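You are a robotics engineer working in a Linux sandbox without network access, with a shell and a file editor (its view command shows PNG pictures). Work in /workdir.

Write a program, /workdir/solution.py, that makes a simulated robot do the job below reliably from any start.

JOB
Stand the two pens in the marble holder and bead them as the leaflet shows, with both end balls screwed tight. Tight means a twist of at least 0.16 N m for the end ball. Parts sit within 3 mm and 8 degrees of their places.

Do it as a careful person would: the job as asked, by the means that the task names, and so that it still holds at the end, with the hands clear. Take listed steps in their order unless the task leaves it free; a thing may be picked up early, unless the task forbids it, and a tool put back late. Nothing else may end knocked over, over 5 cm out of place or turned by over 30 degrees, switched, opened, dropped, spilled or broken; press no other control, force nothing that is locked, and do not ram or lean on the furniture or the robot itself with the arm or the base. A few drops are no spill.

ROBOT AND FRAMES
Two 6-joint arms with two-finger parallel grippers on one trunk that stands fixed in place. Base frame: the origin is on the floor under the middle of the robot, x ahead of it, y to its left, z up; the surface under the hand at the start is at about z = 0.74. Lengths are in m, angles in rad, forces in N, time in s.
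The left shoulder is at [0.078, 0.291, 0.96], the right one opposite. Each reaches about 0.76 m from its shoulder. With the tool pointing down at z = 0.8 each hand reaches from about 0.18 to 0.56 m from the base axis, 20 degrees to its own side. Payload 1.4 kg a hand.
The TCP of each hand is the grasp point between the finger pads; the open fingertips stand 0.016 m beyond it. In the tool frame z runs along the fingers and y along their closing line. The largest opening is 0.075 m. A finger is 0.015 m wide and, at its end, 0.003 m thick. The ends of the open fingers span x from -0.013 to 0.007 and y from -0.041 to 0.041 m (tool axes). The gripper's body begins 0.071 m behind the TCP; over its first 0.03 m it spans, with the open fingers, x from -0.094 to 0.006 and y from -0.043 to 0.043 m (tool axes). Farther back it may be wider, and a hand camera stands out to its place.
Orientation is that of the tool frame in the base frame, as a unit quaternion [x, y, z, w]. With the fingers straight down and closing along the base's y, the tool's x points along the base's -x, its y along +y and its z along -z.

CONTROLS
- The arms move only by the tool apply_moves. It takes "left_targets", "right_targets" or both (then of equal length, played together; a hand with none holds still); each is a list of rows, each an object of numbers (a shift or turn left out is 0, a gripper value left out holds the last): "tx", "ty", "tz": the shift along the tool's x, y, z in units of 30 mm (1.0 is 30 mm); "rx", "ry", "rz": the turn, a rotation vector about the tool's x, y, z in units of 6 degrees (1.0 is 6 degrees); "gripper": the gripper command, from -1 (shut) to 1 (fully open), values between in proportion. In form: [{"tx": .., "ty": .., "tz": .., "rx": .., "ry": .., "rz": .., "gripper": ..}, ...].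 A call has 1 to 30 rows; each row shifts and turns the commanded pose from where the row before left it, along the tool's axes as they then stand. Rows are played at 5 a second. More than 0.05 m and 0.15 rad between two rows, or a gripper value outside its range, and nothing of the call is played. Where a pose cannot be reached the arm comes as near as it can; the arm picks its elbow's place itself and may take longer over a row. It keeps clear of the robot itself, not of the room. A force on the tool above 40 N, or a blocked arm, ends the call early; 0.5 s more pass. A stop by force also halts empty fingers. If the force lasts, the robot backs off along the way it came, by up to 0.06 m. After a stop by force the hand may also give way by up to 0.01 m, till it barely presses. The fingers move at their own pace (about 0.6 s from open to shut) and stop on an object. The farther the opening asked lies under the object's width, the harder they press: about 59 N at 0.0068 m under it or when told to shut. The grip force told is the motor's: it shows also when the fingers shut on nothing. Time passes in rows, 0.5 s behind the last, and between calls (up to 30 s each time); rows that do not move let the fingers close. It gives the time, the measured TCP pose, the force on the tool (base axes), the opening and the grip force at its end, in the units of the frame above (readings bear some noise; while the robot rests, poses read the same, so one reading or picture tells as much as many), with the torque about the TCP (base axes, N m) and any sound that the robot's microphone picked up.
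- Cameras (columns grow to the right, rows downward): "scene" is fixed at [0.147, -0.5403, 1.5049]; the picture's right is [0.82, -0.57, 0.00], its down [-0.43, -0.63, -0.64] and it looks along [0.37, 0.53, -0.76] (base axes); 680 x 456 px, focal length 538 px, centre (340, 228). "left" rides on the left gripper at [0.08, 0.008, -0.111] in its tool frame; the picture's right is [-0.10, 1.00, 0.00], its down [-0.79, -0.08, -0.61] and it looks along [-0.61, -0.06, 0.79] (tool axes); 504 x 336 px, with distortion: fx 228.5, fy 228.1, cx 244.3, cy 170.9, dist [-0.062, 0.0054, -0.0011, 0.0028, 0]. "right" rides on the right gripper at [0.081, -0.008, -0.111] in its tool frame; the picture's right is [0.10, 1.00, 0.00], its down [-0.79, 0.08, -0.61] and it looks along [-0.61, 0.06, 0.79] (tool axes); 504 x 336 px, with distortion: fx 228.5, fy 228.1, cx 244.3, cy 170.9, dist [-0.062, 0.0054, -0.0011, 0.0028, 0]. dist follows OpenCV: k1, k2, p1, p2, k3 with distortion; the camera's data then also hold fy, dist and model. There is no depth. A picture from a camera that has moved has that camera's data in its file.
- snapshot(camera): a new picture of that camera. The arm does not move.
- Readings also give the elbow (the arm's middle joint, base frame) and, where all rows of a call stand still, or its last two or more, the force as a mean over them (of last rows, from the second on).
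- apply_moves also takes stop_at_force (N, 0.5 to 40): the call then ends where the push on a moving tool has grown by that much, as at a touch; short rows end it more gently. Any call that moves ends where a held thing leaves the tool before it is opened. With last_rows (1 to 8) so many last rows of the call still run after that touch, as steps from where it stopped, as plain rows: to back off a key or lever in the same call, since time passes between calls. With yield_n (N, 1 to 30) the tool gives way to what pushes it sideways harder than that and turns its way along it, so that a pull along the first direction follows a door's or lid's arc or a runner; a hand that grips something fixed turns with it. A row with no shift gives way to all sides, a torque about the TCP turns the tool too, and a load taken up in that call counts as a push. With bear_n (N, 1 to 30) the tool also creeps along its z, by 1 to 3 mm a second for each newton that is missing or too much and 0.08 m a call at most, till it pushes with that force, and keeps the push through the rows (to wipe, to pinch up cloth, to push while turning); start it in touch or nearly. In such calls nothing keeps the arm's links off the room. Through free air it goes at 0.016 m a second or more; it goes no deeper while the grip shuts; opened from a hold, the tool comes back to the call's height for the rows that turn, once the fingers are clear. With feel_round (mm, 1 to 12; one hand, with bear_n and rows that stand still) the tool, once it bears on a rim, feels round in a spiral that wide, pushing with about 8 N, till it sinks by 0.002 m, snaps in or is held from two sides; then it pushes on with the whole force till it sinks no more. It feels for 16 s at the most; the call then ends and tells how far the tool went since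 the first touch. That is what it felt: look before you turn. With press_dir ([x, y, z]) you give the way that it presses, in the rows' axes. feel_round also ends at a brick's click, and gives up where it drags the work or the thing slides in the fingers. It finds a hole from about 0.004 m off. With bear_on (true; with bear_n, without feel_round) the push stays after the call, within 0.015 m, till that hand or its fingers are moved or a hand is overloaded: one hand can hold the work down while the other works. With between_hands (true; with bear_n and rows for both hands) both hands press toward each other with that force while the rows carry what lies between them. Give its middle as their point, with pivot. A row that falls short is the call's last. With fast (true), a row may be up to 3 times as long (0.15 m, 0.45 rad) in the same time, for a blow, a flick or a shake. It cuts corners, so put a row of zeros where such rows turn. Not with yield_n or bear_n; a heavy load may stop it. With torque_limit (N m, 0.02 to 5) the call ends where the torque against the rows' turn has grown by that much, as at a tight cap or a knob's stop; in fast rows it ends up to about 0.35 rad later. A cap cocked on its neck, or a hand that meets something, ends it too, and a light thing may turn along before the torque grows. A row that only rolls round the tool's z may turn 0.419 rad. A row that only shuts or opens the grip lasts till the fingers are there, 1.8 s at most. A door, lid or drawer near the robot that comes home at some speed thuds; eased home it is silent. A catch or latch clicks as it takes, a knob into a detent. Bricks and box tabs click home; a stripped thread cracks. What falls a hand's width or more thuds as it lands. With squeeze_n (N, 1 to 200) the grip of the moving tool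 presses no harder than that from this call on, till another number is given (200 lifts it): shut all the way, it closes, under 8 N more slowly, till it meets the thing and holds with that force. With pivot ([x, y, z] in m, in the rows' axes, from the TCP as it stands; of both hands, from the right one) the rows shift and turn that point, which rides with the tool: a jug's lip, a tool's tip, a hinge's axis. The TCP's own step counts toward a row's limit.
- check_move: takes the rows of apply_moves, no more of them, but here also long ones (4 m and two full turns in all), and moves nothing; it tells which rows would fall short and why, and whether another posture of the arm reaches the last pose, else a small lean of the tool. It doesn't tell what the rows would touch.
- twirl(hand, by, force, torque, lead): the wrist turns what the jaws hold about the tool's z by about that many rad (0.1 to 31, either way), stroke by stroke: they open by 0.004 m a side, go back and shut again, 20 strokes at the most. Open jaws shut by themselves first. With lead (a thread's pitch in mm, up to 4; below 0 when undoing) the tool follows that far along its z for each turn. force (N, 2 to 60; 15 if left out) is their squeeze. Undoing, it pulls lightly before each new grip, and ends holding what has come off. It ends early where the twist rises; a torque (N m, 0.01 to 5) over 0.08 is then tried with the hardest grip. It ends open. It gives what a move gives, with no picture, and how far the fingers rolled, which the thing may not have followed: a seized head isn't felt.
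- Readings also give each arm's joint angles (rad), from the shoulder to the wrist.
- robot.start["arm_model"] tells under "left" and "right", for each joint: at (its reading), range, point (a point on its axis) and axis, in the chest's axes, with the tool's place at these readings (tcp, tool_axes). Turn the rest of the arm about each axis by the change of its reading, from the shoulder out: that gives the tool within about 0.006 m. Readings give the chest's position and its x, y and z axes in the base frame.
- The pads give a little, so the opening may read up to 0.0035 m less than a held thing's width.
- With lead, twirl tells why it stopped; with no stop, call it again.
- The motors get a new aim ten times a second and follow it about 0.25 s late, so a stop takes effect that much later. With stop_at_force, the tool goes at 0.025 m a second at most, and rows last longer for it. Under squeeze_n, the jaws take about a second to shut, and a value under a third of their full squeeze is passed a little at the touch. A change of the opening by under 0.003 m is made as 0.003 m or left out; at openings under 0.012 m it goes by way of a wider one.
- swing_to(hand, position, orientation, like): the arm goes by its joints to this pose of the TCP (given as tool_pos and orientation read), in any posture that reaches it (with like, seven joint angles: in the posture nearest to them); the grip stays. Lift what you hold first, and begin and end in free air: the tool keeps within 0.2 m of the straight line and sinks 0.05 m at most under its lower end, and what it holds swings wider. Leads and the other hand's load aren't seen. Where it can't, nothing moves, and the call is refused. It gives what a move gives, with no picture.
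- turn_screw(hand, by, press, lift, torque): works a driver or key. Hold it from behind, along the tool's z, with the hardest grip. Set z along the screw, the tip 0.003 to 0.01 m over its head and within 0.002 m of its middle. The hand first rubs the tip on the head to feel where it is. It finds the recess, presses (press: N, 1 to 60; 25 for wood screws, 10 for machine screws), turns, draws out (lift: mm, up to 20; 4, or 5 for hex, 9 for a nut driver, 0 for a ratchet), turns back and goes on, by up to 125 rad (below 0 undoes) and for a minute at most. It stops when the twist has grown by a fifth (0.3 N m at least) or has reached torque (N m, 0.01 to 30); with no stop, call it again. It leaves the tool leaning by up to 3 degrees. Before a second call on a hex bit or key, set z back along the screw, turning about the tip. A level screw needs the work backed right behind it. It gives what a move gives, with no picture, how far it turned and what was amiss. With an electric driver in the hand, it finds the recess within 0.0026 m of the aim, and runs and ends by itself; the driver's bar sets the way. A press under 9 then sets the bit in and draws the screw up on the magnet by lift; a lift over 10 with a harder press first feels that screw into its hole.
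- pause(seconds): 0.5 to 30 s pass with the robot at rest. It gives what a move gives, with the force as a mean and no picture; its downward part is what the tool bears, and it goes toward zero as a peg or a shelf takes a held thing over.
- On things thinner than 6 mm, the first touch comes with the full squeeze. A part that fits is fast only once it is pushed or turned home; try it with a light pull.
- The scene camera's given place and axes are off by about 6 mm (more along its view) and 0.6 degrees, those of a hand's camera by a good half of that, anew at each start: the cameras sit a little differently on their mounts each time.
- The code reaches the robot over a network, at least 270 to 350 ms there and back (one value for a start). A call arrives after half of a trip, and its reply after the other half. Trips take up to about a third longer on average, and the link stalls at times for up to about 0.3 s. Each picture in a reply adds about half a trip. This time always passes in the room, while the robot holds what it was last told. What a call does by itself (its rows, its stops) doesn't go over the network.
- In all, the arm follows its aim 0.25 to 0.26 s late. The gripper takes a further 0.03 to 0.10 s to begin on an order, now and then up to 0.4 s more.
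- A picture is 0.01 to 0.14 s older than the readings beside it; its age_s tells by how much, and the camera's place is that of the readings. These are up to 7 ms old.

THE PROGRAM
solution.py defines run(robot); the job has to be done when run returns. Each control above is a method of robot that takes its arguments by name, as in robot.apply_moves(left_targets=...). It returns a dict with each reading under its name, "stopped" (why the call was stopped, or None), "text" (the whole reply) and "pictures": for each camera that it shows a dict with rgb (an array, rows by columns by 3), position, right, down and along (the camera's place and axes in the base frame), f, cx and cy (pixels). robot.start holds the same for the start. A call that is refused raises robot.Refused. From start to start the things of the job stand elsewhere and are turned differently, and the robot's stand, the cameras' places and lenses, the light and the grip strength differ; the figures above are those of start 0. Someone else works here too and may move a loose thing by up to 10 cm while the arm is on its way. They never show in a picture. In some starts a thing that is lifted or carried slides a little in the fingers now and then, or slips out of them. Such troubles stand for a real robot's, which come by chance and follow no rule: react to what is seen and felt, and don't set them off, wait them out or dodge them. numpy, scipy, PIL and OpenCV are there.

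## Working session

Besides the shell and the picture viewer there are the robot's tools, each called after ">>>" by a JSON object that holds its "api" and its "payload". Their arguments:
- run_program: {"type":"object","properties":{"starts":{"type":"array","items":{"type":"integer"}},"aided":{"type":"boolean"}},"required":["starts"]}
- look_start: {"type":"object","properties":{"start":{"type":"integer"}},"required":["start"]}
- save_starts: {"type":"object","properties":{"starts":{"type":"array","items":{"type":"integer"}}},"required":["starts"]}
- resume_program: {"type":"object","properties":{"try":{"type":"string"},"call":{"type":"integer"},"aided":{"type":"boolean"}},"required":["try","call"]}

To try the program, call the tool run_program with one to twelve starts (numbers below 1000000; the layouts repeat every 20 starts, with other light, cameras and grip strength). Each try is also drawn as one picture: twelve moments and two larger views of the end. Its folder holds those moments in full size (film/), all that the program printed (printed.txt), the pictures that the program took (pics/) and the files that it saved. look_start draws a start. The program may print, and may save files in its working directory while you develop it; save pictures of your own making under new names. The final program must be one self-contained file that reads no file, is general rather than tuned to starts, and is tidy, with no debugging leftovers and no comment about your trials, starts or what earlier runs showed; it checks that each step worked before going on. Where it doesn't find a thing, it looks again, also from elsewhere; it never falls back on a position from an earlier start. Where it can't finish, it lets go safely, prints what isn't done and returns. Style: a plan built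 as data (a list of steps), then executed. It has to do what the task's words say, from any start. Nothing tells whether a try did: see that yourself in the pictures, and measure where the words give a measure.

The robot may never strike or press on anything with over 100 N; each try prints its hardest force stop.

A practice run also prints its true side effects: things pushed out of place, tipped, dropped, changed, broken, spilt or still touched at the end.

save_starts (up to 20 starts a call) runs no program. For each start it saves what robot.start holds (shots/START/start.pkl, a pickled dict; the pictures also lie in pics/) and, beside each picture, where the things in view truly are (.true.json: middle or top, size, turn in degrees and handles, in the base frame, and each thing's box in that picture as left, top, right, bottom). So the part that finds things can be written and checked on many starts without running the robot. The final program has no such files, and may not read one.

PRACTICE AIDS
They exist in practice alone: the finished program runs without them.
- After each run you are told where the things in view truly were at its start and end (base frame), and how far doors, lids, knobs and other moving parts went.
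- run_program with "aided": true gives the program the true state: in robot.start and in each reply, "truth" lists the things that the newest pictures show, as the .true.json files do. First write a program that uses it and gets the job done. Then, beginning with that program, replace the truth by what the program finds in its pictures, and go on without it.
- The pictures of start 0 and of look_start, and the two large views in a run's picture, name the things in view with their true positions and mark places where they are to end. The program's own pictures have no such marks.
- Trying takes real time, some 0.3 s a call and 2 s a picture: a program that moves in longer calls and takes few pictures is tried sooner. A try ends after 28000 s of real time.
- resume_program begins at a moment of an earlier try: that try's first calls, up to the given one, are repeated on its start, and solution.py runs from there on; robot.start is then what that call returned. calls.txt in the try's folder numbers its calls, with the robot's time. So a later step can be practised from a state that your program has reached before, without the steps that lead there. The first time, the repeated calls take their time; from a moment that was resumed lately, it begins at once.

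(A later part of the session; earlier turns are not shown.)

```bash
cd /workdir; ls -R runs/002_start0 | head -40; cut -c1-260 runs/002_start0/printed.txt | head -140; head -5 runs/002_start0/calls.txt
```

```text
runs/002_start0:
calls.txt
film
film.png
pics
printed.txt
solution.py

runs/002_start0/film:
00_0s.png
01_6s.png
02_12s.png
03_23s.png
04_29s.png
05_35s.png
06_41s.png
07_47s.png
08_52s.png
09_62s.png
10_68s.png
11_73s.png

runs/002_start0/pics:
000_left.json
000_left.png
000_right.json
000_right.png
000_scene.json
000_scene.png
081_right.json
081_right.png
/workdir/runs/002_start0 ['.link', 'solution.py', 'printed.txt', 'pics'] 3.13.15 (main, Aug  5 2026, 12:25:43) [GCC 15.3.0]
['Refused', '_answer', '_n', 'start']
dict_keys(['stopped', 'text', 'clock', 'left_tool_pos', 'left_orientation', 'left_wrist_force', 'left_wrist_torque', 'left_gripper_width', 'left_grasp_force', 'left_joint angles', 'left_elbow', 'right_tool_pos', 'right_orientation', 'right_wrist_force', 'right
[{'name': 'marble pen holder', 'centre': [0.501, -0.004, 0.768], 'size': [0.13, 0.06, 0.056], 'yaw': 142.0, 'tilt': 0, 'foot_top_z': [0.74, 0.796]}, {'name': 'beadable pen', 'centre': [0.332, -0.058, 0.758], 'size': [0.011, 0.011, 0.162], 'yaw': -176.0, 'tilt'
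clock: 1.1
left_tool_pos: [0.2856, 0.1718, 1.0187]
left_orientation: [0.002, 1.0, -0.002, -0.001]
left_wrist_force: [-0.1, 0.7, 0.7]
left_mean force: [-0.35, 0.07, 0.08]
left_wrist_torque: [-0.01, 0.0, 0.0]
left_gripper_width: 0.075
left_grasp_force: 0.1
left_joint angles: [0.442, 0.112, 0.0, 1.555, 1.477, 1.566, 0.438]
left_elbow: [0.104, 0.2789, 1.2219]
right_tool_pos: [0.2674, -0.0557, 0.9791]
right_orientation: [-0.001, 1.0, 0.002, -0.001]
right_wrist_force: [0.3, 0.3, 0.0]
right_mean force: [0.04, 0.21, 0.26]
right_wrist_torque: [-0.02, 0.01, 0.01]
right_gripper_width: 0.075
right_grasp_force: 0.1
right_joint angles: [0.77, 0.3, 0.0, 1.482, 1.358, 1.567, 0.768]
right_elbow: [0.1299, -0.2321, 1.2119]
right joints allow a turn about the tool's z of: [1.222, -2.967]
chest position: [0.0, -0.0, 0.9601]
chest axes: [[1.0, 0.0, 0.0], [0.0, 1.0, 0.0], [0.0, 0.0, 1.0]]
dict_keys(['stopped', 'text', 'clock', 'left_tool_pos', 'left_orientation', 'left_wrist_force', 'left_mean force', 'left_wrist_torque', 'left_gripper_width', 'left_grasp_force', 'left_joint angles', 'left_elbow', 'right_tool_pos', 'right_orientation', 'right_w
2.3 [0.2674, -0.0557, 0.9791] [-0.001, 1.0, 0.002, -0.001]
3.5 [0.2674, -0.0557, 0.9791] [-0.001, 1.0, 0.002, -0.001]
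4.7 [0.2674, -0.0557, 0.9791] [-0.001, 1.0, 0.002, -0.001]
6.3 [0.387, -0.0564, 0.919] [0.001, 1.0, 0.001, -0.001]
7.5 [0.3871, -0.0563, 0.9191] [0.001, 1.0, 0.001, 0.0]
8.7 [0.3871, -0.0563, 0.9191] [0.001, 1.0, 0.001, 0.0]
9.9 [0.3871, -0.0563, 0.9191] [0.001, 1.0, 0.001, 0.0]
tx 1 10.9 [0.3865, -0.0561, 0.9189] [0.0, 1.0, 0.0, -0.001] [0.581, 0.707, 0.0, 1.11, 1.326, 1.569, 0.583] [2.9, 1.6, 0.5]
tx 1 11.9 [0.3854, -0.0562, 0.9178] [0.0, 1.0, 0.0, -0.002] [0.583, 0.705, 0.0, 1.119, 1.321, 1.569, 0.583] [4.4, 2.8, 1.1]
tx 1 12.9 [0.384, -0.0563, 0.9178] [-0.001, 1.0, -0.001, -0.002] [0.585, 0.7, 0.0, 1.126, 1.319, 1.569, 0.583] [-2.2, -1.8, -1.4]
tx 1 13.9 [0.3835, -0.0561, 0.9183] [-0.002, 1.0, 0.0, -0.001] [0.585, 0.696, 0.0, 1.131, 1.316, 1.569, 0.583] [3.2, 1.6, 1.0]
tx 1 14.9 [0.3834, -0.0561, 0.9183] [-0.002, 1.0, 0.0, -0.001] [0.585, 0.696, 0.0, 1.131, 1.316, 1.569, 0.583] [3.1, 2.2, 0.9]
tx 1 15.9 [0.3817, -0.0559, 0.9178] [-0.002, 1.0, 0.0, -0.002] [0.588, 0.691, 0.0, 1.141, 1.311, 1.569, 0.585] [0.7, 0.3, 1.2]
tx 1 16.9 [0.3814, -0.0553, 0.9188] [-0.002, 1.0, 0.001, 0.0] [0.59, 0.688, 0.0, 1.141, 1.311, 1.569, 0.586] [6.2, 3.6, 0.8]
tx 1 17.9 [0.3804, -0.0559, 0.9186] [-0.002, 1.0, 0.0, -0.001] [0.59, 0.684, 0.0, 1.15, 1.309, 1.569, 0.586] [8.4, 4.9, 0.9]
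tx 1 18.9 [0.3785, -0.0559, 0.9186] [-0.002, 1.0, 0.0, -0.002] [0.592, 0.679, 0.0, 1.159, 1.307, 1.569, 0.588] [3.5, 1.5, 0.8]
tx 1 19.9 [0.3766, -0.0557, 0.918] [-0.002, 1.0, 0.0, -0.002] [0.595, 0.672, 0.0, 1.173, 1.3, 1.569, 0.592] [2.8, 2.2, 0.4]
tx -1 20.9 [0.3781, -0.0559, 0.9184] [-0.001, 1.0, 0.001, -0.001] [0.593, 0.674, 0.0, 1.168, 1.3, 1.569, 0.592] [-2.3, -2.2, -1.2]
tx -1 21.9 [0.3792, -0.0552, 0.9189] [-0.001, 1.0, 0.001, 0.0] [0.593, 0.677, 0.0, 1.159, 1.302, 1.569, 0.592] [-6.1, -3.8, -1.9]
tx -1 22.9 [0.38, -0.0555, 0.9203] [0.0, 1.0, 0.002, 0.001] [0.59, 0.677, 0.0, 1.152, 1.307, 1.569, 0.592] [-3.0, -3.2, -0.2]
tx -1 23.9 [0.3811, -0.0549, 0.9197] [0.0, 1.0, 0.002, 0.001] [0.592, 0.684, 0.0, 1.145, 1.311, 1.569, 0.592] [-2.9, -2.6, -1.3]
tx -1 24.9 [0.3823, -0.055, 0.9205] [0.001, 1.0, 0.002, 0.002] [0.588, 0.688, 0.0, 1.138, 1.314, 1.569, 0.59] [-4.1, -2.1, -1.1]
tx -1 25.9 [0.3837, -0.0555, 0.9199] [0.001, 1.0, 0.002, 0.002] [0.586, 0.691, 0.0, 1.133, 1.314, 1.569, 0.588] [-3.2, -1.3, -0.6]
tx -1 26.9 [0.3842, -0.0552, 0.9203] [0.001, 1.0, 0.002, 0.002] [0.586, 0.695, 0.0, 1.126, 1.318, 1.569, 0.588] [-4.1, -2.2, -0.4]
tx -1 27.9 [0.3856, -0.0553, 0.9192] [0.001, 1.0, 0.002, 0.001] [0.585, 0.702, 0.0, 1.117, 1.319, 1.569, 0.585] [-6.6, -3.3, -2.2]
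tx -1 28.9 [0.3868, -0.055, 0.9196] [0.0, 1.0, 0.002, 0.001] [0.583, 0.707, 0.0, 1.107, 1.325, 1.569, 0.583] [-7.1, -5.1, -1.9]
tx -1 29.9 [0.3878, -0.0547, 0.9202] [0.001, 1.0, 0.002, 0.001] [0.583, 0.71, 0.0, 1.1, 1.328, 1.569, 0.583] [-5.0, -2.3, -2.1]
ty 1 30.9 [0.3873, -0.0542, 0.92] [0.0, 1.0, 0.002, 0.001] [0.585, 0.71, 0.0, 1.1, 1.328, 1.569, 0.583] [-1.1, -1.4, 1.6]
ty 1 31.9 [0.3874, -0.0532, 0.9192] [-0.001, 1.0, 0.001, 0.001] [0.586, 0.716, 0.0, 1.094, 1.33, 1.569, 0.585] [-2.7, -2.7, -0.9]
ty 1 32.9 [0.3877, -0.0525, 0.9187] [-0.001, 1.0, 0.001, 0.001] [0.588, 0.719, 0.0, 1.091, 1.33, 1.569, 0.585] [-2.9, -2.5, -0.7]
ty 1 33.9 [0.3878, -0.0514, 0.9191] [-0.002, 1.0, 0.002, 0.001] [0.588, 0.721, 0.0, 1.086, 1.332, 1.569, 0.586] [-2.5, -3.2, -0.6]
ty 1 34.9 [0.3872, -0.0502, 0.9194] [-0.002, 1.0, 0.002, 0.001] [0.592, 0.723, 0.0, 1.082, 1.335, 1.569, 0.59] [-2.9, -2.6, -0.8]
ty 1 35.9 [0.3882, -0.0492, 0.9197] [-0.001, 1.0, 0.002, 0.001] [0.592, 0.728, 0.0, 1.07, 1.339, 1.569, 0.59] [-3.8, -3.9, -0.2]
ty 1 36.9 [0.3884, -0.0485, 0.919] [-0.002, 1.0, 0.002, 0.001] [0.593, 0.733, 0.0, 1.065, 1.34, 1.569, 0.592] [-3.6, -2.7, -1.1]
ty 1 37.9 [0.3885, -0.0485, 0.919] [-0.002, 1.0, 0.002, 0.001] [0.593, 0.733, 0.0, 1.065, 1.34, 1.569, 0.592] [-4.0, -2.0, -1.3]
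ty 1 38.9 [0.3881, -0.0467, 0.9192] [-0.002, 1.0, 0.002, 0.001] [0.597, 0.737, 0.0, 1.059, 1.344, 1.569, 0.595] [-3.5, -3.4, -1.7]
ty 1 39.9 [0.3885, -0.0455, 0.9194] [-0.002, 1.0, 0.002, 0.001] [0.599, 0.74, 0.0, 1.051, 1.347, 1.569, 0.597] [1.6, 1.6, -0.8]
ty -1 41.0 [0.388, -0.046, 0.9192] [-0.001, 1.0, 0.001, 0.0] [0.599, 0.74, 0.0, 1.052, 1.347, 1.569, 0.597] [-4.1, -2.1, -0.9]
ty -1 42.0 [0.3875, -0.0471, 0.9188] [-0.001, 1.0, 0.0, -0.001] [0.597, 0.738, 0.0, 1.058, 1.347, 1.569, 0.597] [3.3, 2.1, 1.5]
ty -1 43.0 [0.3877, -0.0484, 0.9188] [0.0, 1.0, 0.0, -0.002] [0.595, 0.735, 0.0, 1.063, 1.346, 1.569, 0.595] [3.2, 2.4, 0.9]
ty -1 44.0 [0.3878, -0.0488, 0.9193] [0.0, 1.0, 0.0, -0.001] [0.593, 0.733, 0.0, 1.066, 1.344, 1.569, 0.595] [7.4, 4.8, 1.8]
ty -1 45.0 [0.3869, -0.0498, 0.9184] [0.001, 1.0, 0.0, -0.002] [0.593, 0.728, 0.0, 1.079, 1.339, 1.569, 0.593] [4.2, 2.7, 1.1]
ty -1 46.0 [0.3873, -0.0512, 0.9186] [0.001, 1.0, 0.0, -0.002] [0.59, 0.726, 0.0, 1.079, 1.339, 1.569, 0.592] [2.3, 2.7, 0.7]
ty -1 47.0 [0.3874, -0.0528, 0.919] [0.001, 1.0, 0.0, -0.002] [0.586, 0.723, 0.0, 1.086, 1.337, 1.569, 0.588] [2.9, 3.2, 1.1]
ty -1 48.0 [0.3879, -0.0533, 0.9183] [0.001, 1.0, 0.0, -0.002] [0.585, 0.723, 0.0, 1.087, 1.335, 1.569, 0.586] [3.6, 2.6, 0.4]
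ty -1 49.0 [0.3876, -0.0549, 0.9186] [0.001, 1.0, 0.0, -0.002] [0.583, 0.717, 0.0, 1.094, 1.333, 1.569, 0.583] [5.6, 3.8, 1.5]
ty -1 50.0 [0.3873, -0.0561, 0.9181] [0.0, 1.0, 0.0, -0.002] [0.579, 0.712, 0.0, 1.105, 1.326, 1.569, 0.581] [3.9, 4.2, 0.0]
tz 1 51.0 [0.387, -0.0555, 0.9169] [0.0, 1.0, 0.0, -0.001] [0.581, 0.714, 0.0, 1.107, 1.323, 1.569, 0.581] [3.9, 2.0, 1.1]
tz 1 52.0 [0.3866, -0.0557, 0.9161] [-0.001, 1.0, 0.0, -0.002] [0.583, 0.712, 0.0, 1.112, 1.321, 1.569, 0.581] [-5.6, -4.3, -1.5]
tz 1 53.0 [0.3869, -0.0557, 0.9164] [0.0, 1.0, 0.0, -0.001] [0.581, 0.712, 0.0, 1.11, 1.321, 1.569, 0.581] [-1.1, -1.4, 0.0]
tz 1 54.0 [0.3873, -0.0564, 0.9144] [0.0, 1.0, 0.0, -0.001] [0.579, 0.712, 0.0, 1.122, 1.311, 1.569, 0.579] [4.9, 3.6, 1.5]
tz 1 55.0 [0.3872, -0.0565, 0.9143] [0.0, 1.0, 0.0, -0.002] [0.579, 0.712, 0.0, 1.122, 1.311, 1.569, 0.579] [3.4, 1.9, 0.5]
tz 1 56.0 [0.3875, -0.056, 0.9135] [0.0, 1.0, 0.001, -0.001] [0.581, 0.712, 0.0, 1.122, 1.307, 1.569, 0.579] [1.3, -0.3, 0.9]
tz 1 57.0 [0.3876, -0.0557, 0.913] [0.0, 1.0, 0.0, -0.001] [0.581, 0.714, 0.0, 1.122, 1.306, 1.569, 0.581] [-2.8, -0.9, -0.3]
tz 1 58.0 [0.3872, -0.056, 0.911] [0.0, 1.0, 0.0, -0.001] [0.581, 0.712, 0.0, 1.133, 1.299, 1.569, 0.579] [2.1, 1.2, -0.4]
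tz 1 59.1 [0.3872, -0.0561, 0.911] [0.0, 1.0, 0.0, -0.001] [0.581, 0.712, 0.0, 1.133, 1.299, 1.569, 0.579] [2.1, 0.7, 0.9]
tz 1 60.1 [0.3873, -0.056, 0.9095] [-0.001, 1.0, 0.0, -0.001] [0.581, 0.712, 0.0, 1.138, 1.293, 1.569, 0.581] [2.9, 2.1, 1.4]
tz -1 61.1 [0.3872, -0.056, 0.9095] [-0.001, 1.0, 0.0, -0.001] [0.581, 0.712, 0.0, 1.138, 1.293, 1.569, 0.581] [2.0, 1.0, 0.0]
tz -1 62.1 [0.3876, -0.0553, 0.9107] [-0.001, 1.0, 0.001, 0.0] [0.581, 0.712, 0.0, 1.133, 1.295, 1.569, 0.581] [-3.1, -2.0, -0.9]
tz -1 63.1 [0.388, -0.0554, 0.9116] [-0.001, 1.0, 0.001, 0.0] [0.581, 0.712, 0.0, 1.129, 1.299, 1.569, 0.579] [-2.4, -0.4, -0.4]
tz -1 64.1 [0.3883, -0.0555, 0.9136] [0.0, 1.0, 0.001, 0.0] [0.581, 0.714, 0.0, 1.119, 1.307, 1.569, 0.579] [-5.5, -2.9, -2.1]
tz -1 65.1 [0.3884, -0.0554, 0.9136] [0.0, 1.0, 0.002, 0.001] [0.581, 0.714, 0.0, 1.119, 1.306, 1.569, 0.579] [-3.5, -1.3, -0.8]
tz -1 66.1 [0.3878, -0.0558, 0.9147] [0.0, 1.0, 0.001, 0.0] [0.581, 0.712, 0.0, 1.117, 1.311, 1.569, 0.579] [-2.1, -1.7, -1.4]
tz -1 67.1 [0.3883, -0.0554, 0.9161] [0.0, 1.0, 0.002, 0.001] [0.581, 0.712, 0.0, 1.112, 1.314, 1.569, 0.579] [-2.3, -1.8, -0.8]
tz -1 68.0 [0.3882, -0.0548, 0.9172] [-0.001, 1.0, 0.002, 0.001] [0.581, 0.712, 0.0, 1.107, 1.319, 1.569, 0.581] [-3.3, -1.8, -0.7]
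tz -1 69.0 [0.3881, -0.0554, 0.9175] [0.0, 1.0, 0.001, 0.0] [0.581, 0.712, 0.0, 1.105, 1.321, 1.569, 0.579] [-0.9, -1.1, 0.0]
tz -1 70.0 [0.3886, -0.0553, 0.9199] [0.0, 1.0, 0.002, 0.001] [0.581, 0.714, 0.0, 1.096, 1.33, 1.569, 0.579] [-2.3, -3.0, -0.6]
taken
dict_keys(['stopped', 'text', 'taken', 'truth', 'pictures'])
{'stopped': None, 'text': 'right hand would fall short: row 1 (row 1: joint 4 at its end (1 is at the shoulder); short by 0.551 m and 0.0 rad; no clear posture reaches the last pose from here)', 'right hand would fall short': 'row 1 (row 1: joint 4 at its end 
clock: 72.6
left_tool_pos: [0.2857, 0.1717, 1.0186]
left_orientation: [0.002, 1.0, -0.002, -0.002]
left_wrist_force: [0.0, 0.0, 0.3]
left_mean force: [-0.34, 0.12, 0.06]
left_wrist_torque: [-0.03, -0.02, 0.01]
left_gripper_width: 0.075
left_grasp_force: 0.0
left_joint angles: [0.442, 0.112, 0.0, 1.553, 1.477, 1.566, 0.438]
left_elbow: [0.105, 0.2789, 1.222]
right_tool_pos: [0.3887, -0.0552, 0.9199]
right_orientation: [0.0, 1.0, 0.002, 0.001]
right_wrist_force: [-2.8, -0.8, -0.4]
right_mean force: [-2.09, -1.46, -0.88]
right_wrist_torque: [0.03, 0.01, -0.01]
right_gripper_width: 0.075
right_grasp_force: 0.1
right_joint angles: [0.581, 0.714, 0.0, 1.096, 1.33, 1.569, 0.579]
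right_elbow: [0.2211, -0.1939, 1.1601]
chest position: [0.0, -0.0, 0.9601]
chest axes: [[1.0, 0.0, 0.0], [0.0, 1.0, 0.0], [0.0, 0.0, 1.0]]
1 1.1 s apply_moves
2 2.3 s apply_moves
3 3.5 s apply_moves
4 4.7 s apply_moves
5 6.3 s apply_moves
```

```bash
cd /workdir; mkdir -p dev; cat > dev/lib.py <<'EOF'
import numpy as np, pickle, os, cv2
from scipy.spatial.transform import Rotation as Rot
np.set_printoptions(precision=4, suppress=True, linewidth=200)
DOWN=np.array([[-1.,0,0],[0,1,0],[0,0,-1]])
def rv(v): return cv2.Rodrigues(np.asarray(v,float))[0]
def logR(R): return Rot.from_matrix(R).as_rotvec()
def ori(yaw=0,pitch=0,roll=0):
    "degrees; pitch>0: fingers point forward (camera underneath)"
    return rv([0,0,np.radians(yaw)])@rv([0,-np.radians(pitch),0])@rv([np.radians(roll),0,0])@DOWN
J=[0,1,3,4,5,6]
class Kin:
    def __init__(s,start,h):
        m=start['arm_model'][h]; c=np.array([0,0,0.96])
        s.at=np.array(m['at'])[J]; s.rng=np.array(m['range'])[J]
        s.pt=np.array(m['point'])[J]+c; s.ax=np.array(m['axis'])[J]; s.ax/=np.linalg.norm(s.ax,axis=1)[:,None]
        s.tcp=np.array(m['tcp'])+c; s.R=Rot.from_matrix(np.array(m['tool_axes']).T).as_matrix()
    def fk(s,q,full=False):
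        R=np.eye(3); t=np.zeros(3); P=[];A=[]
        for i in range(6):
            P.append(R@s.pt[i]+t); A.append(R@s.ax[i])
            r=rv(s.ax[i]*(q[i]-s.at[i])); t=R@(s.pt[i]-r@s.pt[i])+t; R=R@r
        if full: return R@s.tcp+t,R@s.R,np.array(P),np.array(A)
        return R@s.tcp+t,R@s.R
    def ik(s,p,R,q0=None,it=60):
        q=np.array(s.at if q0 is None else q0,float)
        for _ in range(it):
            pp,RR,P,A=s.fk(q,True)
            e=np.r_[p-pp,0.2*logR(R@RR.T)]
            if np.linalg.norm(e)<1e-5: break
            Jm=np.vstack([np.cross(A,pp-P).T,0.2*A.T])
            dq=np.linalg.solve(Jm.T@Jm+1e-5*np.eye(6),Jm.T@e)
            q=np.clip(q+dq*min(1,0.4/np.abs(dq).max()),s.rng[:,0],s.rng[:,1])
        return q,np.linalg.norm(e)
class Bot:
    def __init__(s,robot):
        s.r=robot; s.last=robot.start; s.log=[('start',{},robot.start)]
        s.kin={h:Kin(robot.start,h) for h in('left','right')} if 'arm_model' in robot.start else None
    def call(s,name,**k):
        r=getattr(s.r,name)(**k)
        if 'left_tool_pos' in r: s.last=r
        s.log.append((name,k,r))
        if r.get('stopped'): print('STOPPED',name,r['stopped'])
        return r
    def pose(s,h): return np.array(s.last[h+'_tool_pos']),Rot.from_quat(s.last[h+'_orientation']).as_matrix()
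    def q(s,h): return np.array(s.last[h+'_joint angles'])[J]
    def rows(s,p0,R0,p,R,step=0.03,turn=0.12):
        w=logR(R0.T@R); n=int(max(1,np.ceil(np.linalg.norm(p-p0)/step),np.ceil(np.linalg.norm(w)/turn)))
        out=[]
        for i in range(n):
            Ri=R0@rv(w*i/n); d=Ri.T@(p-p0)/n/0.03; t=w/n/np.radians(6)
            out.append(dict(zip(['tx','ty','tz','rx','ry','rz'],map(float,np.r_[d,t]))))
        return out
    def move(s,h,p,R=None,fix=1,step=0.03,turn=0.12,**k):
        p=np.array(p,float)
        for i in range(fix+1):
            p0,R0=s.pose(h)
            if R is None: R=R0
            if i and np.linalg.norm(p-p0)<0.001 and np.linalg.norm(logR(R0.T@R))<0.01: break
            rows=s.rows(p0,R0,p,R,step,turn)
            for j in range(0,len(rows),30):
                r=s.call('apply_moves',**{h+'_targets':rows[j:j+30]},**k)
                if r['stopped']: return r
        return s.last
    def grip(s,h,w,**k):
        return s.call('apply_moves',**{h+'_targets':[{'gripper':float(w/0.075*2-1)}]},**k)
    def snap(s,c,tag=''):
        r=s.call('snapshot',camera=c); r['state']={k:v for k,v in s.last.items() if k not in('pictures','text','truth')}; r['tag']=tag
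        return r['pictures'][c]
    def save(s): pickle.dump(s.log,open('log.pkl','wb'))
EOF
cat > solution.py <<'EOF'
import sys; sys.path.insert(0,'/workdir/dev')
from lib import *
def run(robot):
    b=Bot(robot)
    try:
        h='right'
        b.move('left',[0.28,0.33,1.0],ori(0))
        for p,R in [([0.35,-0.2,0.9],ori(0)),([0.40,-0.295,0.80],ori(0)),([0.34,-0.286,0.775],ori(0)),([0.36,-0.25,0.85],ori(0)),([0.52,-0.127,0.80],ori(0)),([0.46,-0.127,0.79],ori(0,20)),
            ([0.46,-0.1,0.9],ori(20)),([0.52,-0.02,0.83],ori(20)),([0.55,0.0,0.82],ori(30)),([0.5,-0.02,0.88],ori(30)),([0.40,-0.06,0.80],ori(0)),([0.42,-0.11,0.79],ori(0)),([0.42,-0.0,0.79],ori(0)),([0.42,-0.1,0.95],ori(0)),([0.5,-0.1,1.0],ori(0,45))]:
            b.move(h,p,R); b.snap(h); print(p,b.pose(h)[0],b.q(h))
        b.move(h,[0.35,-0.3,0.95],ori(0))
        for w in [0.05,0.03,0.018,0.0]:
            b.grip(h,w); b.snap(h)
        b.snap('scene')
    finally: b.save()
EOF
```

```text
(no output)
```

>>> {"api": "run_program", "payload": {"starts": [0]}}

```text
start 0: the program ran to its end; ended at 57 s after 55 calls; force stops 0; side effects: none; picture: runs/003_start0/film.png
truly, at the start (base frame, m): marble pen holder middle [0.501, -0.004, 0.768], turned 142.0 degrees; beadable pen middle [0.332, -0.058, 0.758], turned -176.0 degrees; round bead middle [0.315, -0.286, 0.748], turned -178.0 degrees; disc bead middle [0.437, 0.17, 0.759], turned -95.0 degrees; melon bead middle [0.517, -0.283, 0.748], turned -86.0 degrees; disc bead middle [0.365, -0.192, 0.759], turned -90.0 degrees; round bead middle [0.452, 0.245, 0.748], turned 104.0 degrees; beadable pen middle [0.385, -0.055, 0.758], turned 4.0 degrees; round bead middle [0.337, 0.236, 0.748], turned -97.0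 degrees; hexagon bead middle [0.4, -0.298, 0.748], turned -143.0 degrees; barrel bead middle [0.465, 0.107, 0.758], turned 9.0 degrees; hexagon bead middle [0.278, -0.036, 0.748], turned -119.0 degrees; end ball middle [0.301, 0.231, 0.749], turned 146.0 degrees; end ball middle [0.464, -0.127, 0.749], turned -136.0 degrees; pen rest middle [0.357, -0.028, 0.747], turned -87.0 degrees; spare bead middle [0.373, 0.119, 0.763], turned -95.0 degrees
truly, at the end (base frame, m): marble pen holder middle [0.496, 0.012, 0.768], turned 131.0 degrees; beadable pen middle [0.332, -0.058, 0.758], turned -177.0 degrees; round bead middle [0.315, -0.286, 0.748], turned -178.0 degrees; disc bead middle [0.437, 0.17, 0.759], turned -95.0 degrees; melon bead middle [0.517, -0.283, 0.748], turned -86.0 degrees; disc bead middle [0.365, -0.192, 0.759], turned -90.0 degrees; round bead middle [0.452, 0.245, 0.748], turned 104.0 degrees; beadable pen middle [0.385, -0.055, 0.758], turned 3.0 degrees; round bead middle [0.337, 0.236, 0.748], turned -97.0 degrees; hexagon bead middle [0.4, -0.298, 0.748], turned -143.0 degrees; barrel bead middle [0.465, 0.107, 0.758], turned 9.0 degrees; hexagon bead middle [0.278, -0.036, 0.748], turned -119.0 degrees; end ball middle [0.301, 0.231, 0.749], turned 146.0 degrees; end ball middle [0.464, -0.127, 0.749], turned -136.0 degrees; bead board middle [0.455, -0.22, 0.751], turned -90.0 degrees; spare bead middle [0.545, -0.192, 0.763], turned -90.0 degrees
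[0.35, -0.2, 0.9] [ 0.3495 -0.1998  0.9008] [0.293 0.328 1.758 1.054 1.573 0.295]
[0.4, -0.295, 0.8] [ 0.4007 -0.2952  0.8001] [0.012 0.614 1.763 0.766 1.567 0.009]
[0.34, -0.286, 0.775] [ 0.3401 -0.2855  0.7753] [0.045 0.492 2.098 0.552 1.571 0.038]
[0.36, -0.25, 0.85] [ 0.36   -0.25    0.8503] [0.143 0.394 1.881 0.864 1.569 0.143]
[0.52, -0.127, 0.8] [ 0.515  -0.1283  0.7972] [0.332 1.391 0.302 1.459 1.571 0.33 ]
[0.46, -0.127, 0.79] [ 0.4611 -0.1265  0.7914] [0.424 0.674 1.696 0.449 1.719 0.407]
[0.46, -0.1, 0.9] [ 0.46   -0.0997  0.899 ] [0.454 0.99  0.682 1.466 1.569 0.101]
[0.52, -0.02, 0.83] [ 0.4709 -0.0831  0.8806] [0.473 1.127 0.492 1.513 1.566 0.124]
[0.55, 0.0, 0.82] [ 0.474  -0.0784  0.8775] [0.478 1.178 0.401 1.545 1.566 0.12 ]
[0.5, -0.02, 0.88] [ 0.4741 -0.0745  0.8755] [0.485 1.164 0.436 1.515 1.562 0.112]
[0.4, -0.06, 0.8] [ 0.3986 -0.0609  0.8007] [0.559 0.85  1.34  0.958 1.571 0.559]
[0.42, -0.11, 0.79] [ 0.4204 -0.1113  0.7899] [0.436 0.838 1.407 0.892 1.571 0.442]
[0.42, -0.0, 0.79] [ 0.4152 -0.006   0.7934] [0.637 1.101 0.897 1.175 1.578 0.632]
[0.42, -0.1, 0.95] [ 0.4201 -0.0993  0.9523] [0.459 0.754 0.897 1.485 1.567 0.457]
[0.5, -0.1, 1.0] [ 0.5002 -0.0995  0.9993] [0.517 0.33  1.503 0.592 1.929 0.382]
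```

```bash
cd /workdir; ls runs/003_start0/pics/*.png | xargs -n1 basename | tr '\n' ' '; cat > dev/mont.py <<'EOF'
import sys,cv2,numpy as np,glob,os
def mont(ims,cols,out,scale=1,labels=None):
    ims=[cv2.resize(i,None,fx=scale,fy=scale,interpolation=cv2.INTER_CUBIC) if scale!=1 else i.copy() for i in ims]
    H=max(i.shape[0] for i in ims);W=max(i.shape[1] for i in ims)
    rows=(len(ims)+cols-1)//cols
    M=np.zeros((rows*H,cols*W,3),np.uint8)
    for k,i in enumerate(ims):
        if labels: cv2.putText(i,str(labels[k]),(3,13),0,0.45,(0,255,0),1)
        M[k//cols*H:k//cols*H+i.shape[0],k%cols*W:k%cols*W+i.shape[1]]=i
    cv2.imwrite(out,M)
if __name__=='__main__':
    fs=sys.argv[4:]
    mont([cv2.imread(f) for f in fs],int(sys.argv[2]),sys.argv[1],float(sys.argv[3]),[os.path.basename(f) for f in fs])
EOF
F=($(ls runs/003_start0/pics/*right.png)); python3 dev/mont.py tmp/a.png 3 1 ${F[@]:1:9}; python3 dev/mont.py tmp/b.png 3 1 ${F[@]:10:10}
```

```text
000_left.png 000_right.png 000_scene.png 003_right.png 007_right.png 009_right.png 013_right.png 016_right.png 020_right.png 023_right.png 027_right.png 030_right.png 034_right.png 037_right.png 041_right.png 044_right.png 048_right.png 051_right.png 056_right.png 059_right.png 061_right.png 063_right.png 064_scene.png 
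```

View /workdir/tmp/a.png

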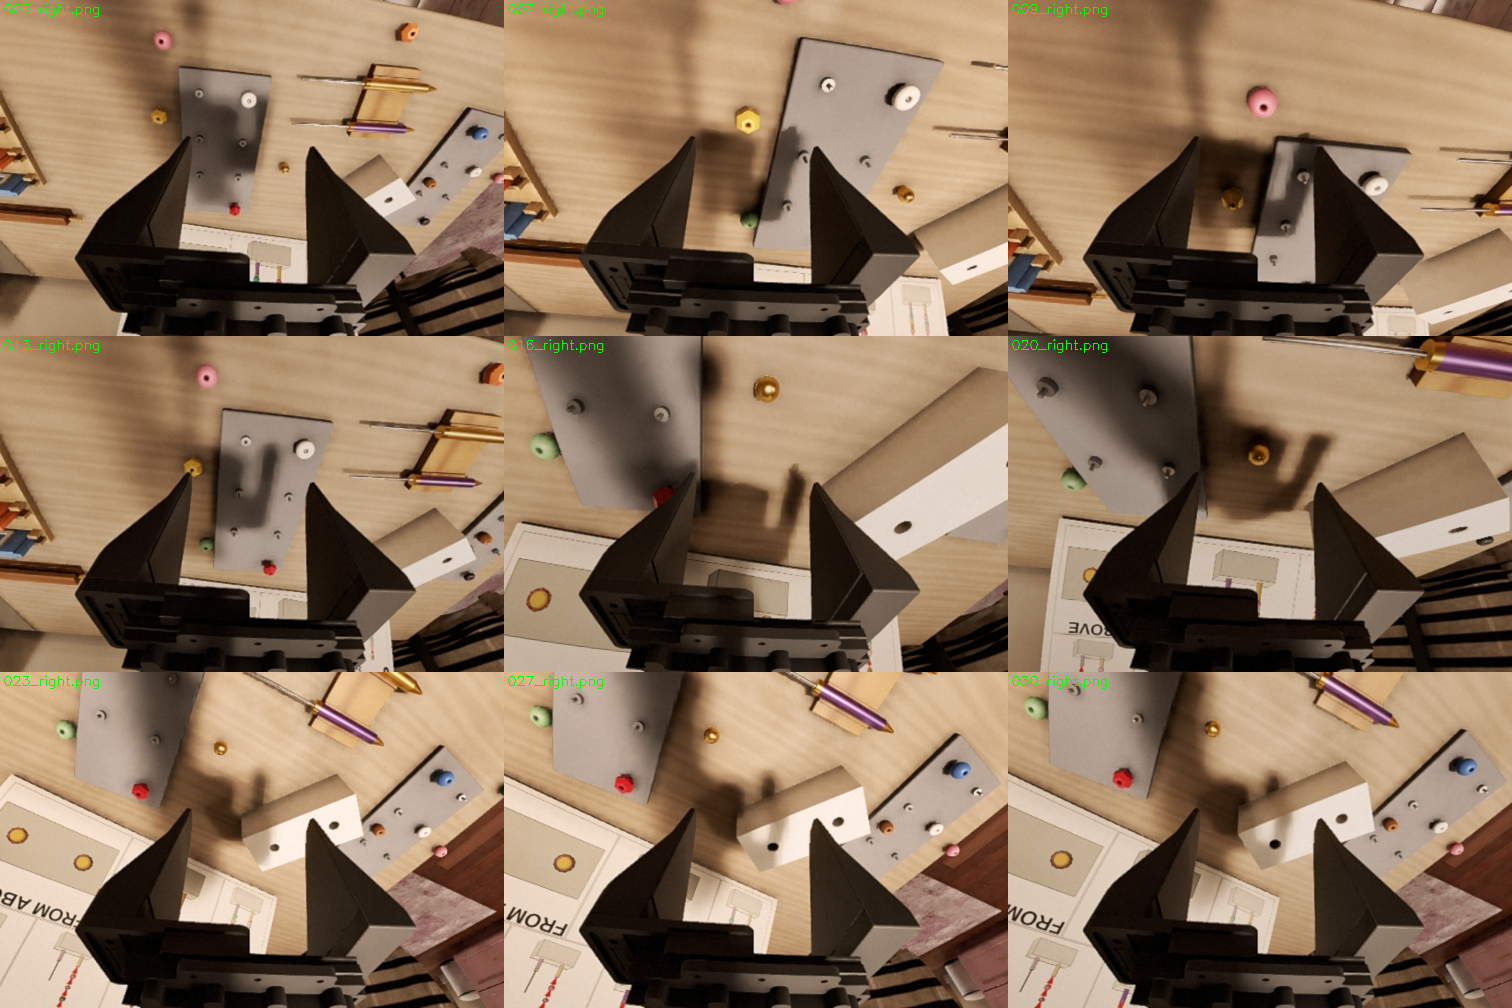

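View /workdir/tmp/b.png

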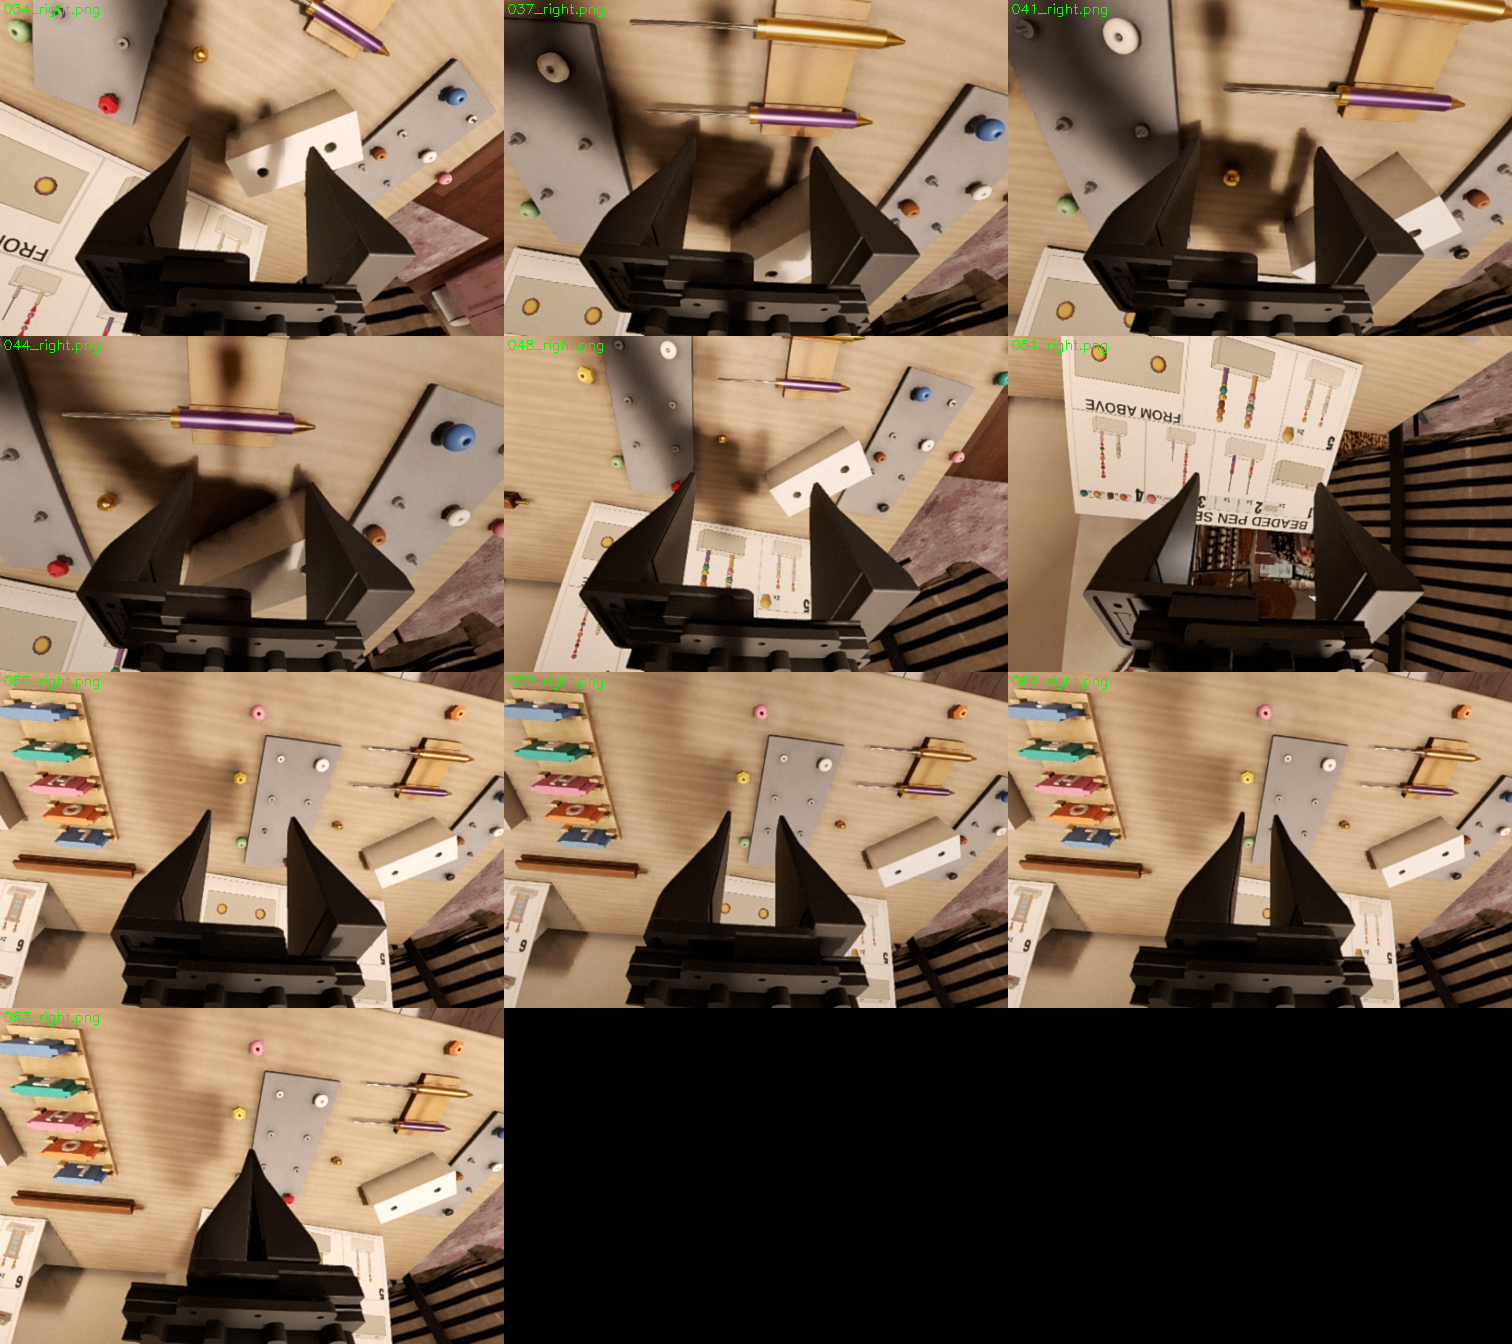

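```bash
cd /workdir; which gcc g++ cc clang; python3 -c "
import importlib
for m in ['numba','sklearn','torch','matplotlib','skimage']:
    try: importlib.import_module(m); print(m,'yes')
    except Exception as e: print(m,'no')
"; cat > solution.py <<'EOF'
import sys; sys.path.insert(0,'/workdir/dev')
from lib import *
def run(robot):
    b=Bot(robot)
    rng=np.random.default_rng(int(robot.start['left_tool_pos'][0]*1e4))
    try:
        b.snap('scene')
        for h,o,sg in [('right','left',-1),('left','right',1)]:
            b.move(o,[0.25,-sg*0.42,1.0],ori(0),fix=0)
            n=0
            while n<16:
                p=np.array([rng.uniform(0.2,0.45),sg*rng.uniform(-0.05,0.32),rng.uniform(0.86,0.98)])
                R=ori(-sg*rng.uniform(-50,90),rng.uniform(-10,30),rng.uniform(-10,10))
                q,e=b.kin[h].ik(p,R,b.q(h))
                if e>1e-3 or np.any(q<b.kin[h].rng[:,0]+0.1) or np.any(q>b.kin[h].rng[:,1]-0.05): continue
                n+=1
                b.move(h,p,R,fix=0); b.snap(h)
    finally: b.save()
EOF
```

```text
numba no
sklearn no
torch no
matplotlib no
skimage nowhich: no gcc in (/usr/local/sbin:/usr/local/bin:/usr/sbin:/usr/bin:/sbin:/bin)
which: no g++ in (/usr/local/sbin:/usr/local/bin:/usr/sbin:/usr/bin:/sbin:/bin)
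which: no cc in (/usr/local/sbin:/usr/local/bin:/usr/sbin:/usr/bin:/sbin:/bin)
which: no clang in (/usr/local/sbin:/usr/local/bin:/usr/sbin:/usr/bin:/sbin:/bin)
```

>>> {"api": "run_program", "payload": {"starts": [0,7,14], "aided": true}}

```text
start 0: the program ran to its end; ended at 100 s after 67 calls; force stops 0; side effects: none; picture: runs/004_start0/film.png
truly, at the start (base frame, m): marble pen holder middle [0.501, -0.004, 0.768], turned 142.0 degrees; beadable pen middle [0.332, -0.058, 0.758], turned -176.0 degrees; round bead middle [0.315, -0.286, 0.748], turned -178.0 degrees; disc bead middle [0.437, 0.17, 0.759], turned -95.0 degrees; melon bead middle [0.517, -0.283, 0.748], turned -86.0 degrees; disc bead middle [0.365, -0.192, 0.759], turned -90.0 degrees; round bead middle [0.452, 0.245, 0.748], turned 104.0 degrees; beadable pen middle [0.385, -0.055, 0.758], turned 4.0 degrees; round bead middle [0.337, 0.236, 0.748], turned -97.0 degrees; hexagon bead middle [0.4, -0.298, 0.748], turned -143.0 degrees; barrel bead middle [0.465, 0.107, 0.758], turned 9.0 degrees; hexagon bead middle [0.278, -0.036, 0.748], turned -119.0 degrees; end ball middle [0.301, 0.231, 0.749], turned 146.0 degrees; end ball middle [0.464, -0.127, 0.749], turned -136.0 degrees; pen rest middle [0.357, -0.028, 0.747], turned -87.0 degrees; spare bead middle [0.373, 0.119, 0.763], turned -95.0 degrees
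truly, at the end (base frame, m): marble pen holder middle [0.501, -0.004, 0.768], turned 142.0 degrees; beadable pen middle [0.332, -0.058, 0.758], turned -176.0 degrees; round bead middle [0.315, -0.286, 0.748], turned -178.0 degrees; disc bead middle [0.437, 0.17, 0.759], turned -95.0 degrees; melon bead middle [0.517, -0.283, 0.748], turned -86.0 degrees; disc bead middle [0.365, -0.192, 0.759], turned -90.0 degrees; round bead middle [0.452, 0.245, 0.748], turned 104.0 degrees; beadable pen middle [0.385, -0.055, 0.758], turned 4.0 degrees; round bead middle [0.337, 0.236, 0.748], turned -97.0 degrees; hexagon bead middle [0.4, -0.298, 0.748], turned -143.0 degrees; barrel bead middle [0.465, 0.107, 0.758], turned 9.0 degrees; hexagon bead middle [0.278, -0.036, 0.748], turned -119.0 degrees; end ball middle [0.301, 0.231, 0.749], turned 146.0 degrees; end ball middle [0.464, -0.127, 0.749], turned -136.0 degrees; pen rest middle [0.357, -0.028, 0.747], turned -87.0 degrees; spare bead middle [0.373, 0.119, 0.763], turned -95.0 degrees

start 7: the program ran to its end; ended at 109 s after 67 calls; force stops 0; side effects: none; picture: runs/004_start7/film.png
truly, at the start (base frame, m): marble pen holder middle [0.54, -0.057, 0.768], turned 178.0 degrees; beadable pen middle [0.343, 0.009, 0.758], turned -179.0 degrees; round bead middle [0.438, -0.238, 0.748], turned 175.0 degrees; disc bead middle [0.425, 0.219, 0.759], turned -87.0 degrees; melon bead middle [0.443, -0.014, 0.748], turned 42.0 degrees; disc bead middle [0.375, -0.131, 0.759], turned -93.0 degrees; round bead middle [0.512, 0.277, 0.748], turned 91.0 degrees; beadable pen middle [0.397, 0.009, 0.758], turned 1.0 degrees; round bead middle [0.412, 0.278, 0.748], turned 172.0 degrees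; hexagon bead middle [0.306, -0.035, 0.748], turned 136.0 degrees; barrel bead middle [0.559, 0.064, 0.748], turned -127.0 degrees; hexagon bead middle [0.399, -0.284, 0.748], turned 70.0 degrees; end ball middle [0.556, 0.107, 0.749], turned -130.0 degrees; end ball middle [0.565, 0.006, 0.749], turned -115.0 degrees; spare bead middle [0.368, 0.159, 0.763], turned -87.0 degrees; bead board middle [0.456, 0.192, 0.751], turned -87.0 degrees
truly, at the end (base frame, m): marble pen holder middle [0.54, -0.057, 0.768], turned 178.0 degrees; beadable pen middle [0.343, 0.009, 0.758], turned -179.0 degrees; round bead middle [0.438, -0.238, 0.748], turned 175.0 degrees; disc bead middle [0.425, 0.219, 0.759], turned -87.0 degrees; melon bead middle [0.443, -0.014, 0.748], turned 42.0 degrees; disc bead middle [0.375, -0.131, 0.759], turned -93.0 degrees; round bead middle [0.512, 0.277, 0.748], turned 91.0 degrees; beadable pen middle [0.397, 0.009, 0.758], turned 1.0 degrees; round bead middle [0.412, 0.278, 0.748], turned 172.0 degrees; hexagon bead middle [0.306, -0.035, 0.748], turned 136.0 degrees; barrel bead middle [0.559, 0.064, 0.748], turned -127.0 degrees; hexagon bead middle [0.399, -0.284, 0.748], turned 70.0 degrees; end ball middle [0.556, 0.107, 0.749], turned -130.0 degrees; end ball middle [0.565, 0.006, 0.749], turned -115.0 degrees; spare bead middle [0.368, 0.159, 0.763], turned -87.0 degrees; pen rest middle [0.37, 0.038, 0.747], turned -90.0 degrees

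start 14: the program ran to its end; ended at 103 s after 67 calls; force stops 0; side effects: none; picture: runs/004_start14/film.png
truly, at the start (base frame, m): marble pen holder middle [0.491, 0.083, 0.768], turned -46.0 degrees; beadable pen middle [0.301, 0.065, 0.758], turned 179.0 degrees; round bead middle [0.251, -0.097, 0.748], turned -168.0 degrees; disc bead middle [0.389, 0.257, 0.759], turned -86.0 degrees; melon bead middle [0.554, -0.039, 0.748], turned 171.0 degrees; disc bead middle [0.315, -0.092, 0.759], turned -90.0 degrees; round bead middle [0.383, 0.338, 0.748], turned -129.0 degrees; beadable pen middle [0.355, 0.063, 0.758], turned -1.0 degrees; round bead middle [0.268, 0.221, 0.748], turned 48.0 degrees; hexagon bead middle [0.27, -0.218, 0.748], turned 27.0 degrees; barrel bead middle [0.25, 0.081, 0.748], turned 9.0 degrees; hexagon bead middle [0.494, -0.047, 0.748], turned 161.0 degrees; end ball middle [0.256, 0.292, 0.749], turned -40.0 degrees; end ball middle [0.426, -0.192, 0.749], turned 27.0 degrees; pen rest middle [0.329, 0.093, 0.747], turned -92.0 degrees; spare bead middle [0.334, 0.197, 0.763], turned -86.0 degrees
truly, at the end (base frame, m): marble pen holder middle [0.491, 0.083, 0.768], turned -46.0 degrees; beadable pen middle [0.301, 0.065, 0.758], turned 179.0 degrees; round bead middle [0.251, -0.097, 0.748], turned -168.0 degrees; disc bead middle [0.389, 0.257, 0.759], turned -86.0 degrees; melon bead middle [0.554, -0.039, 0.748], turned 171.0 degrees; disc bead middle [0.315, -0.092, 0.759], turned -90.0 degrees; round bead middle [0.383, 0.338, 0.748], turned -129.0 degrees; beadable pen middle [0.355, 0.063, 0.758], turned -1.0 degrees; round bead middle [0.268, 0.221, 0.748], turned 48.0 degrees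; hexagon bead middle [0.27, -0.218, 0.748], turned 27.0 degrees; barrel bead middle [0.25, 0.081, 0.748], turned 9.0 degrees; hexagon bead middle [0.494, -0.047, 0.748], turned 161.0 degrees; end ball middle [0.256, 0.292, 0.749], turned -40.0 degrees; end ball middle [0.426, -0.192, 0.749], turned 27.0 degrees; spare bead middle [0.334, 0.197, 0.763], turned -86.0 degrees; letter tile middle [0.282, -0.44, 0.769], turned -90.0 degrees
```

```bash
cd /workdir; cat > dev/data.py <<'EOF'
import sys; sys.path.insert(0,'/workdir/dev')
from lib import *
import json,glob
ORDER=['holder','gold','pink','disc','melon','disc','pink','purple','teal','yellow','barrel','orange','ball','ball']
def load(run): return pickle.load(open(f'/workdir/runs/{run}/log.pkl','rb'))
def shots(log): return [(k['camera'],r['pictures'][k['camera']],r['state'],r) for n,k,r in log if n=='snapshot']
def camR(p): return Rot.from_matrix(np.array([p['right'],p['down'],p['along']]).T).as_matrix()
def K(p): return np.array([[p['f'],0,p['cx']],[0,p.get('fy',p['f']),p['cy']],[0,0,1]])
def proj(p,X,R=None,t=None):
    R=camR(p) if R is None else R; t=p['position'] if t is None else t
    Xc=(np.atleast_2d(X)-t)@R
    return cv2.projectPoints(Xc.astype(float),np.zeros(3),np.zeros(3),K(p),np.array(p.get('dist',np.zeros(5))))[0][:,0],Xc[:,2]
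EOF
cat > dev/t1.py <<'EOF'
from data import *
from mont import mont
log=load('004_start7'); S=shots(log)
ims=[]
for c,p,st,r in S[1::4]:
    im=p['rgb'][:,:,::-1].copy()
    for t in r['truth']:
        uv,z=proj(p,np.array(t['centre']))
        if z[0]>0 and np.abs(uv).max()<1000: cv2.circle(im,tuple(map(int,uv[0])),2,(0,255,0),-1)
    ims.append(im)
mont(ims,3,'/workdir/tmp/a.png')
print([ (t['name'],t['centre']) for t in S[3][3]['truth']])
EOF
cd dev; python3 t1.py
```

```text
[('marble pen holder', [0.54, -0.057, 0.768]), ('beadable pen', [0.343, 0.009, 0.758]), ('round bead', [0.438, -0.238, 0.748]), ('disc bead', [0.425, 0.219, 0.759]), ('melon bead', [0.443, -0.014, 0.748]), ('disc bead', [0.375, -0.131, 0.759]), ('round bead', [0.512, 0.277, 0.748]), ('beadable pen', [0.397, 0.009, 0.758]), ('round bead', [0.412, 0.278, 0.748]), ('hexagon bead', [0.306, -0.035, 0.748]), ('barrel bead', [0.559, 0.064, 0.748]), ('hexagon bead', [0.399, -0.284, 0.748]), ('end ball', [0.556, 0.107, 0.749]), ('end ball', [0.565, 0.006, 0.749]), ('bead board', [0.463, -0.164, 0.751]), ('pen rest', [0.37, 0.038, 0.747])]
```

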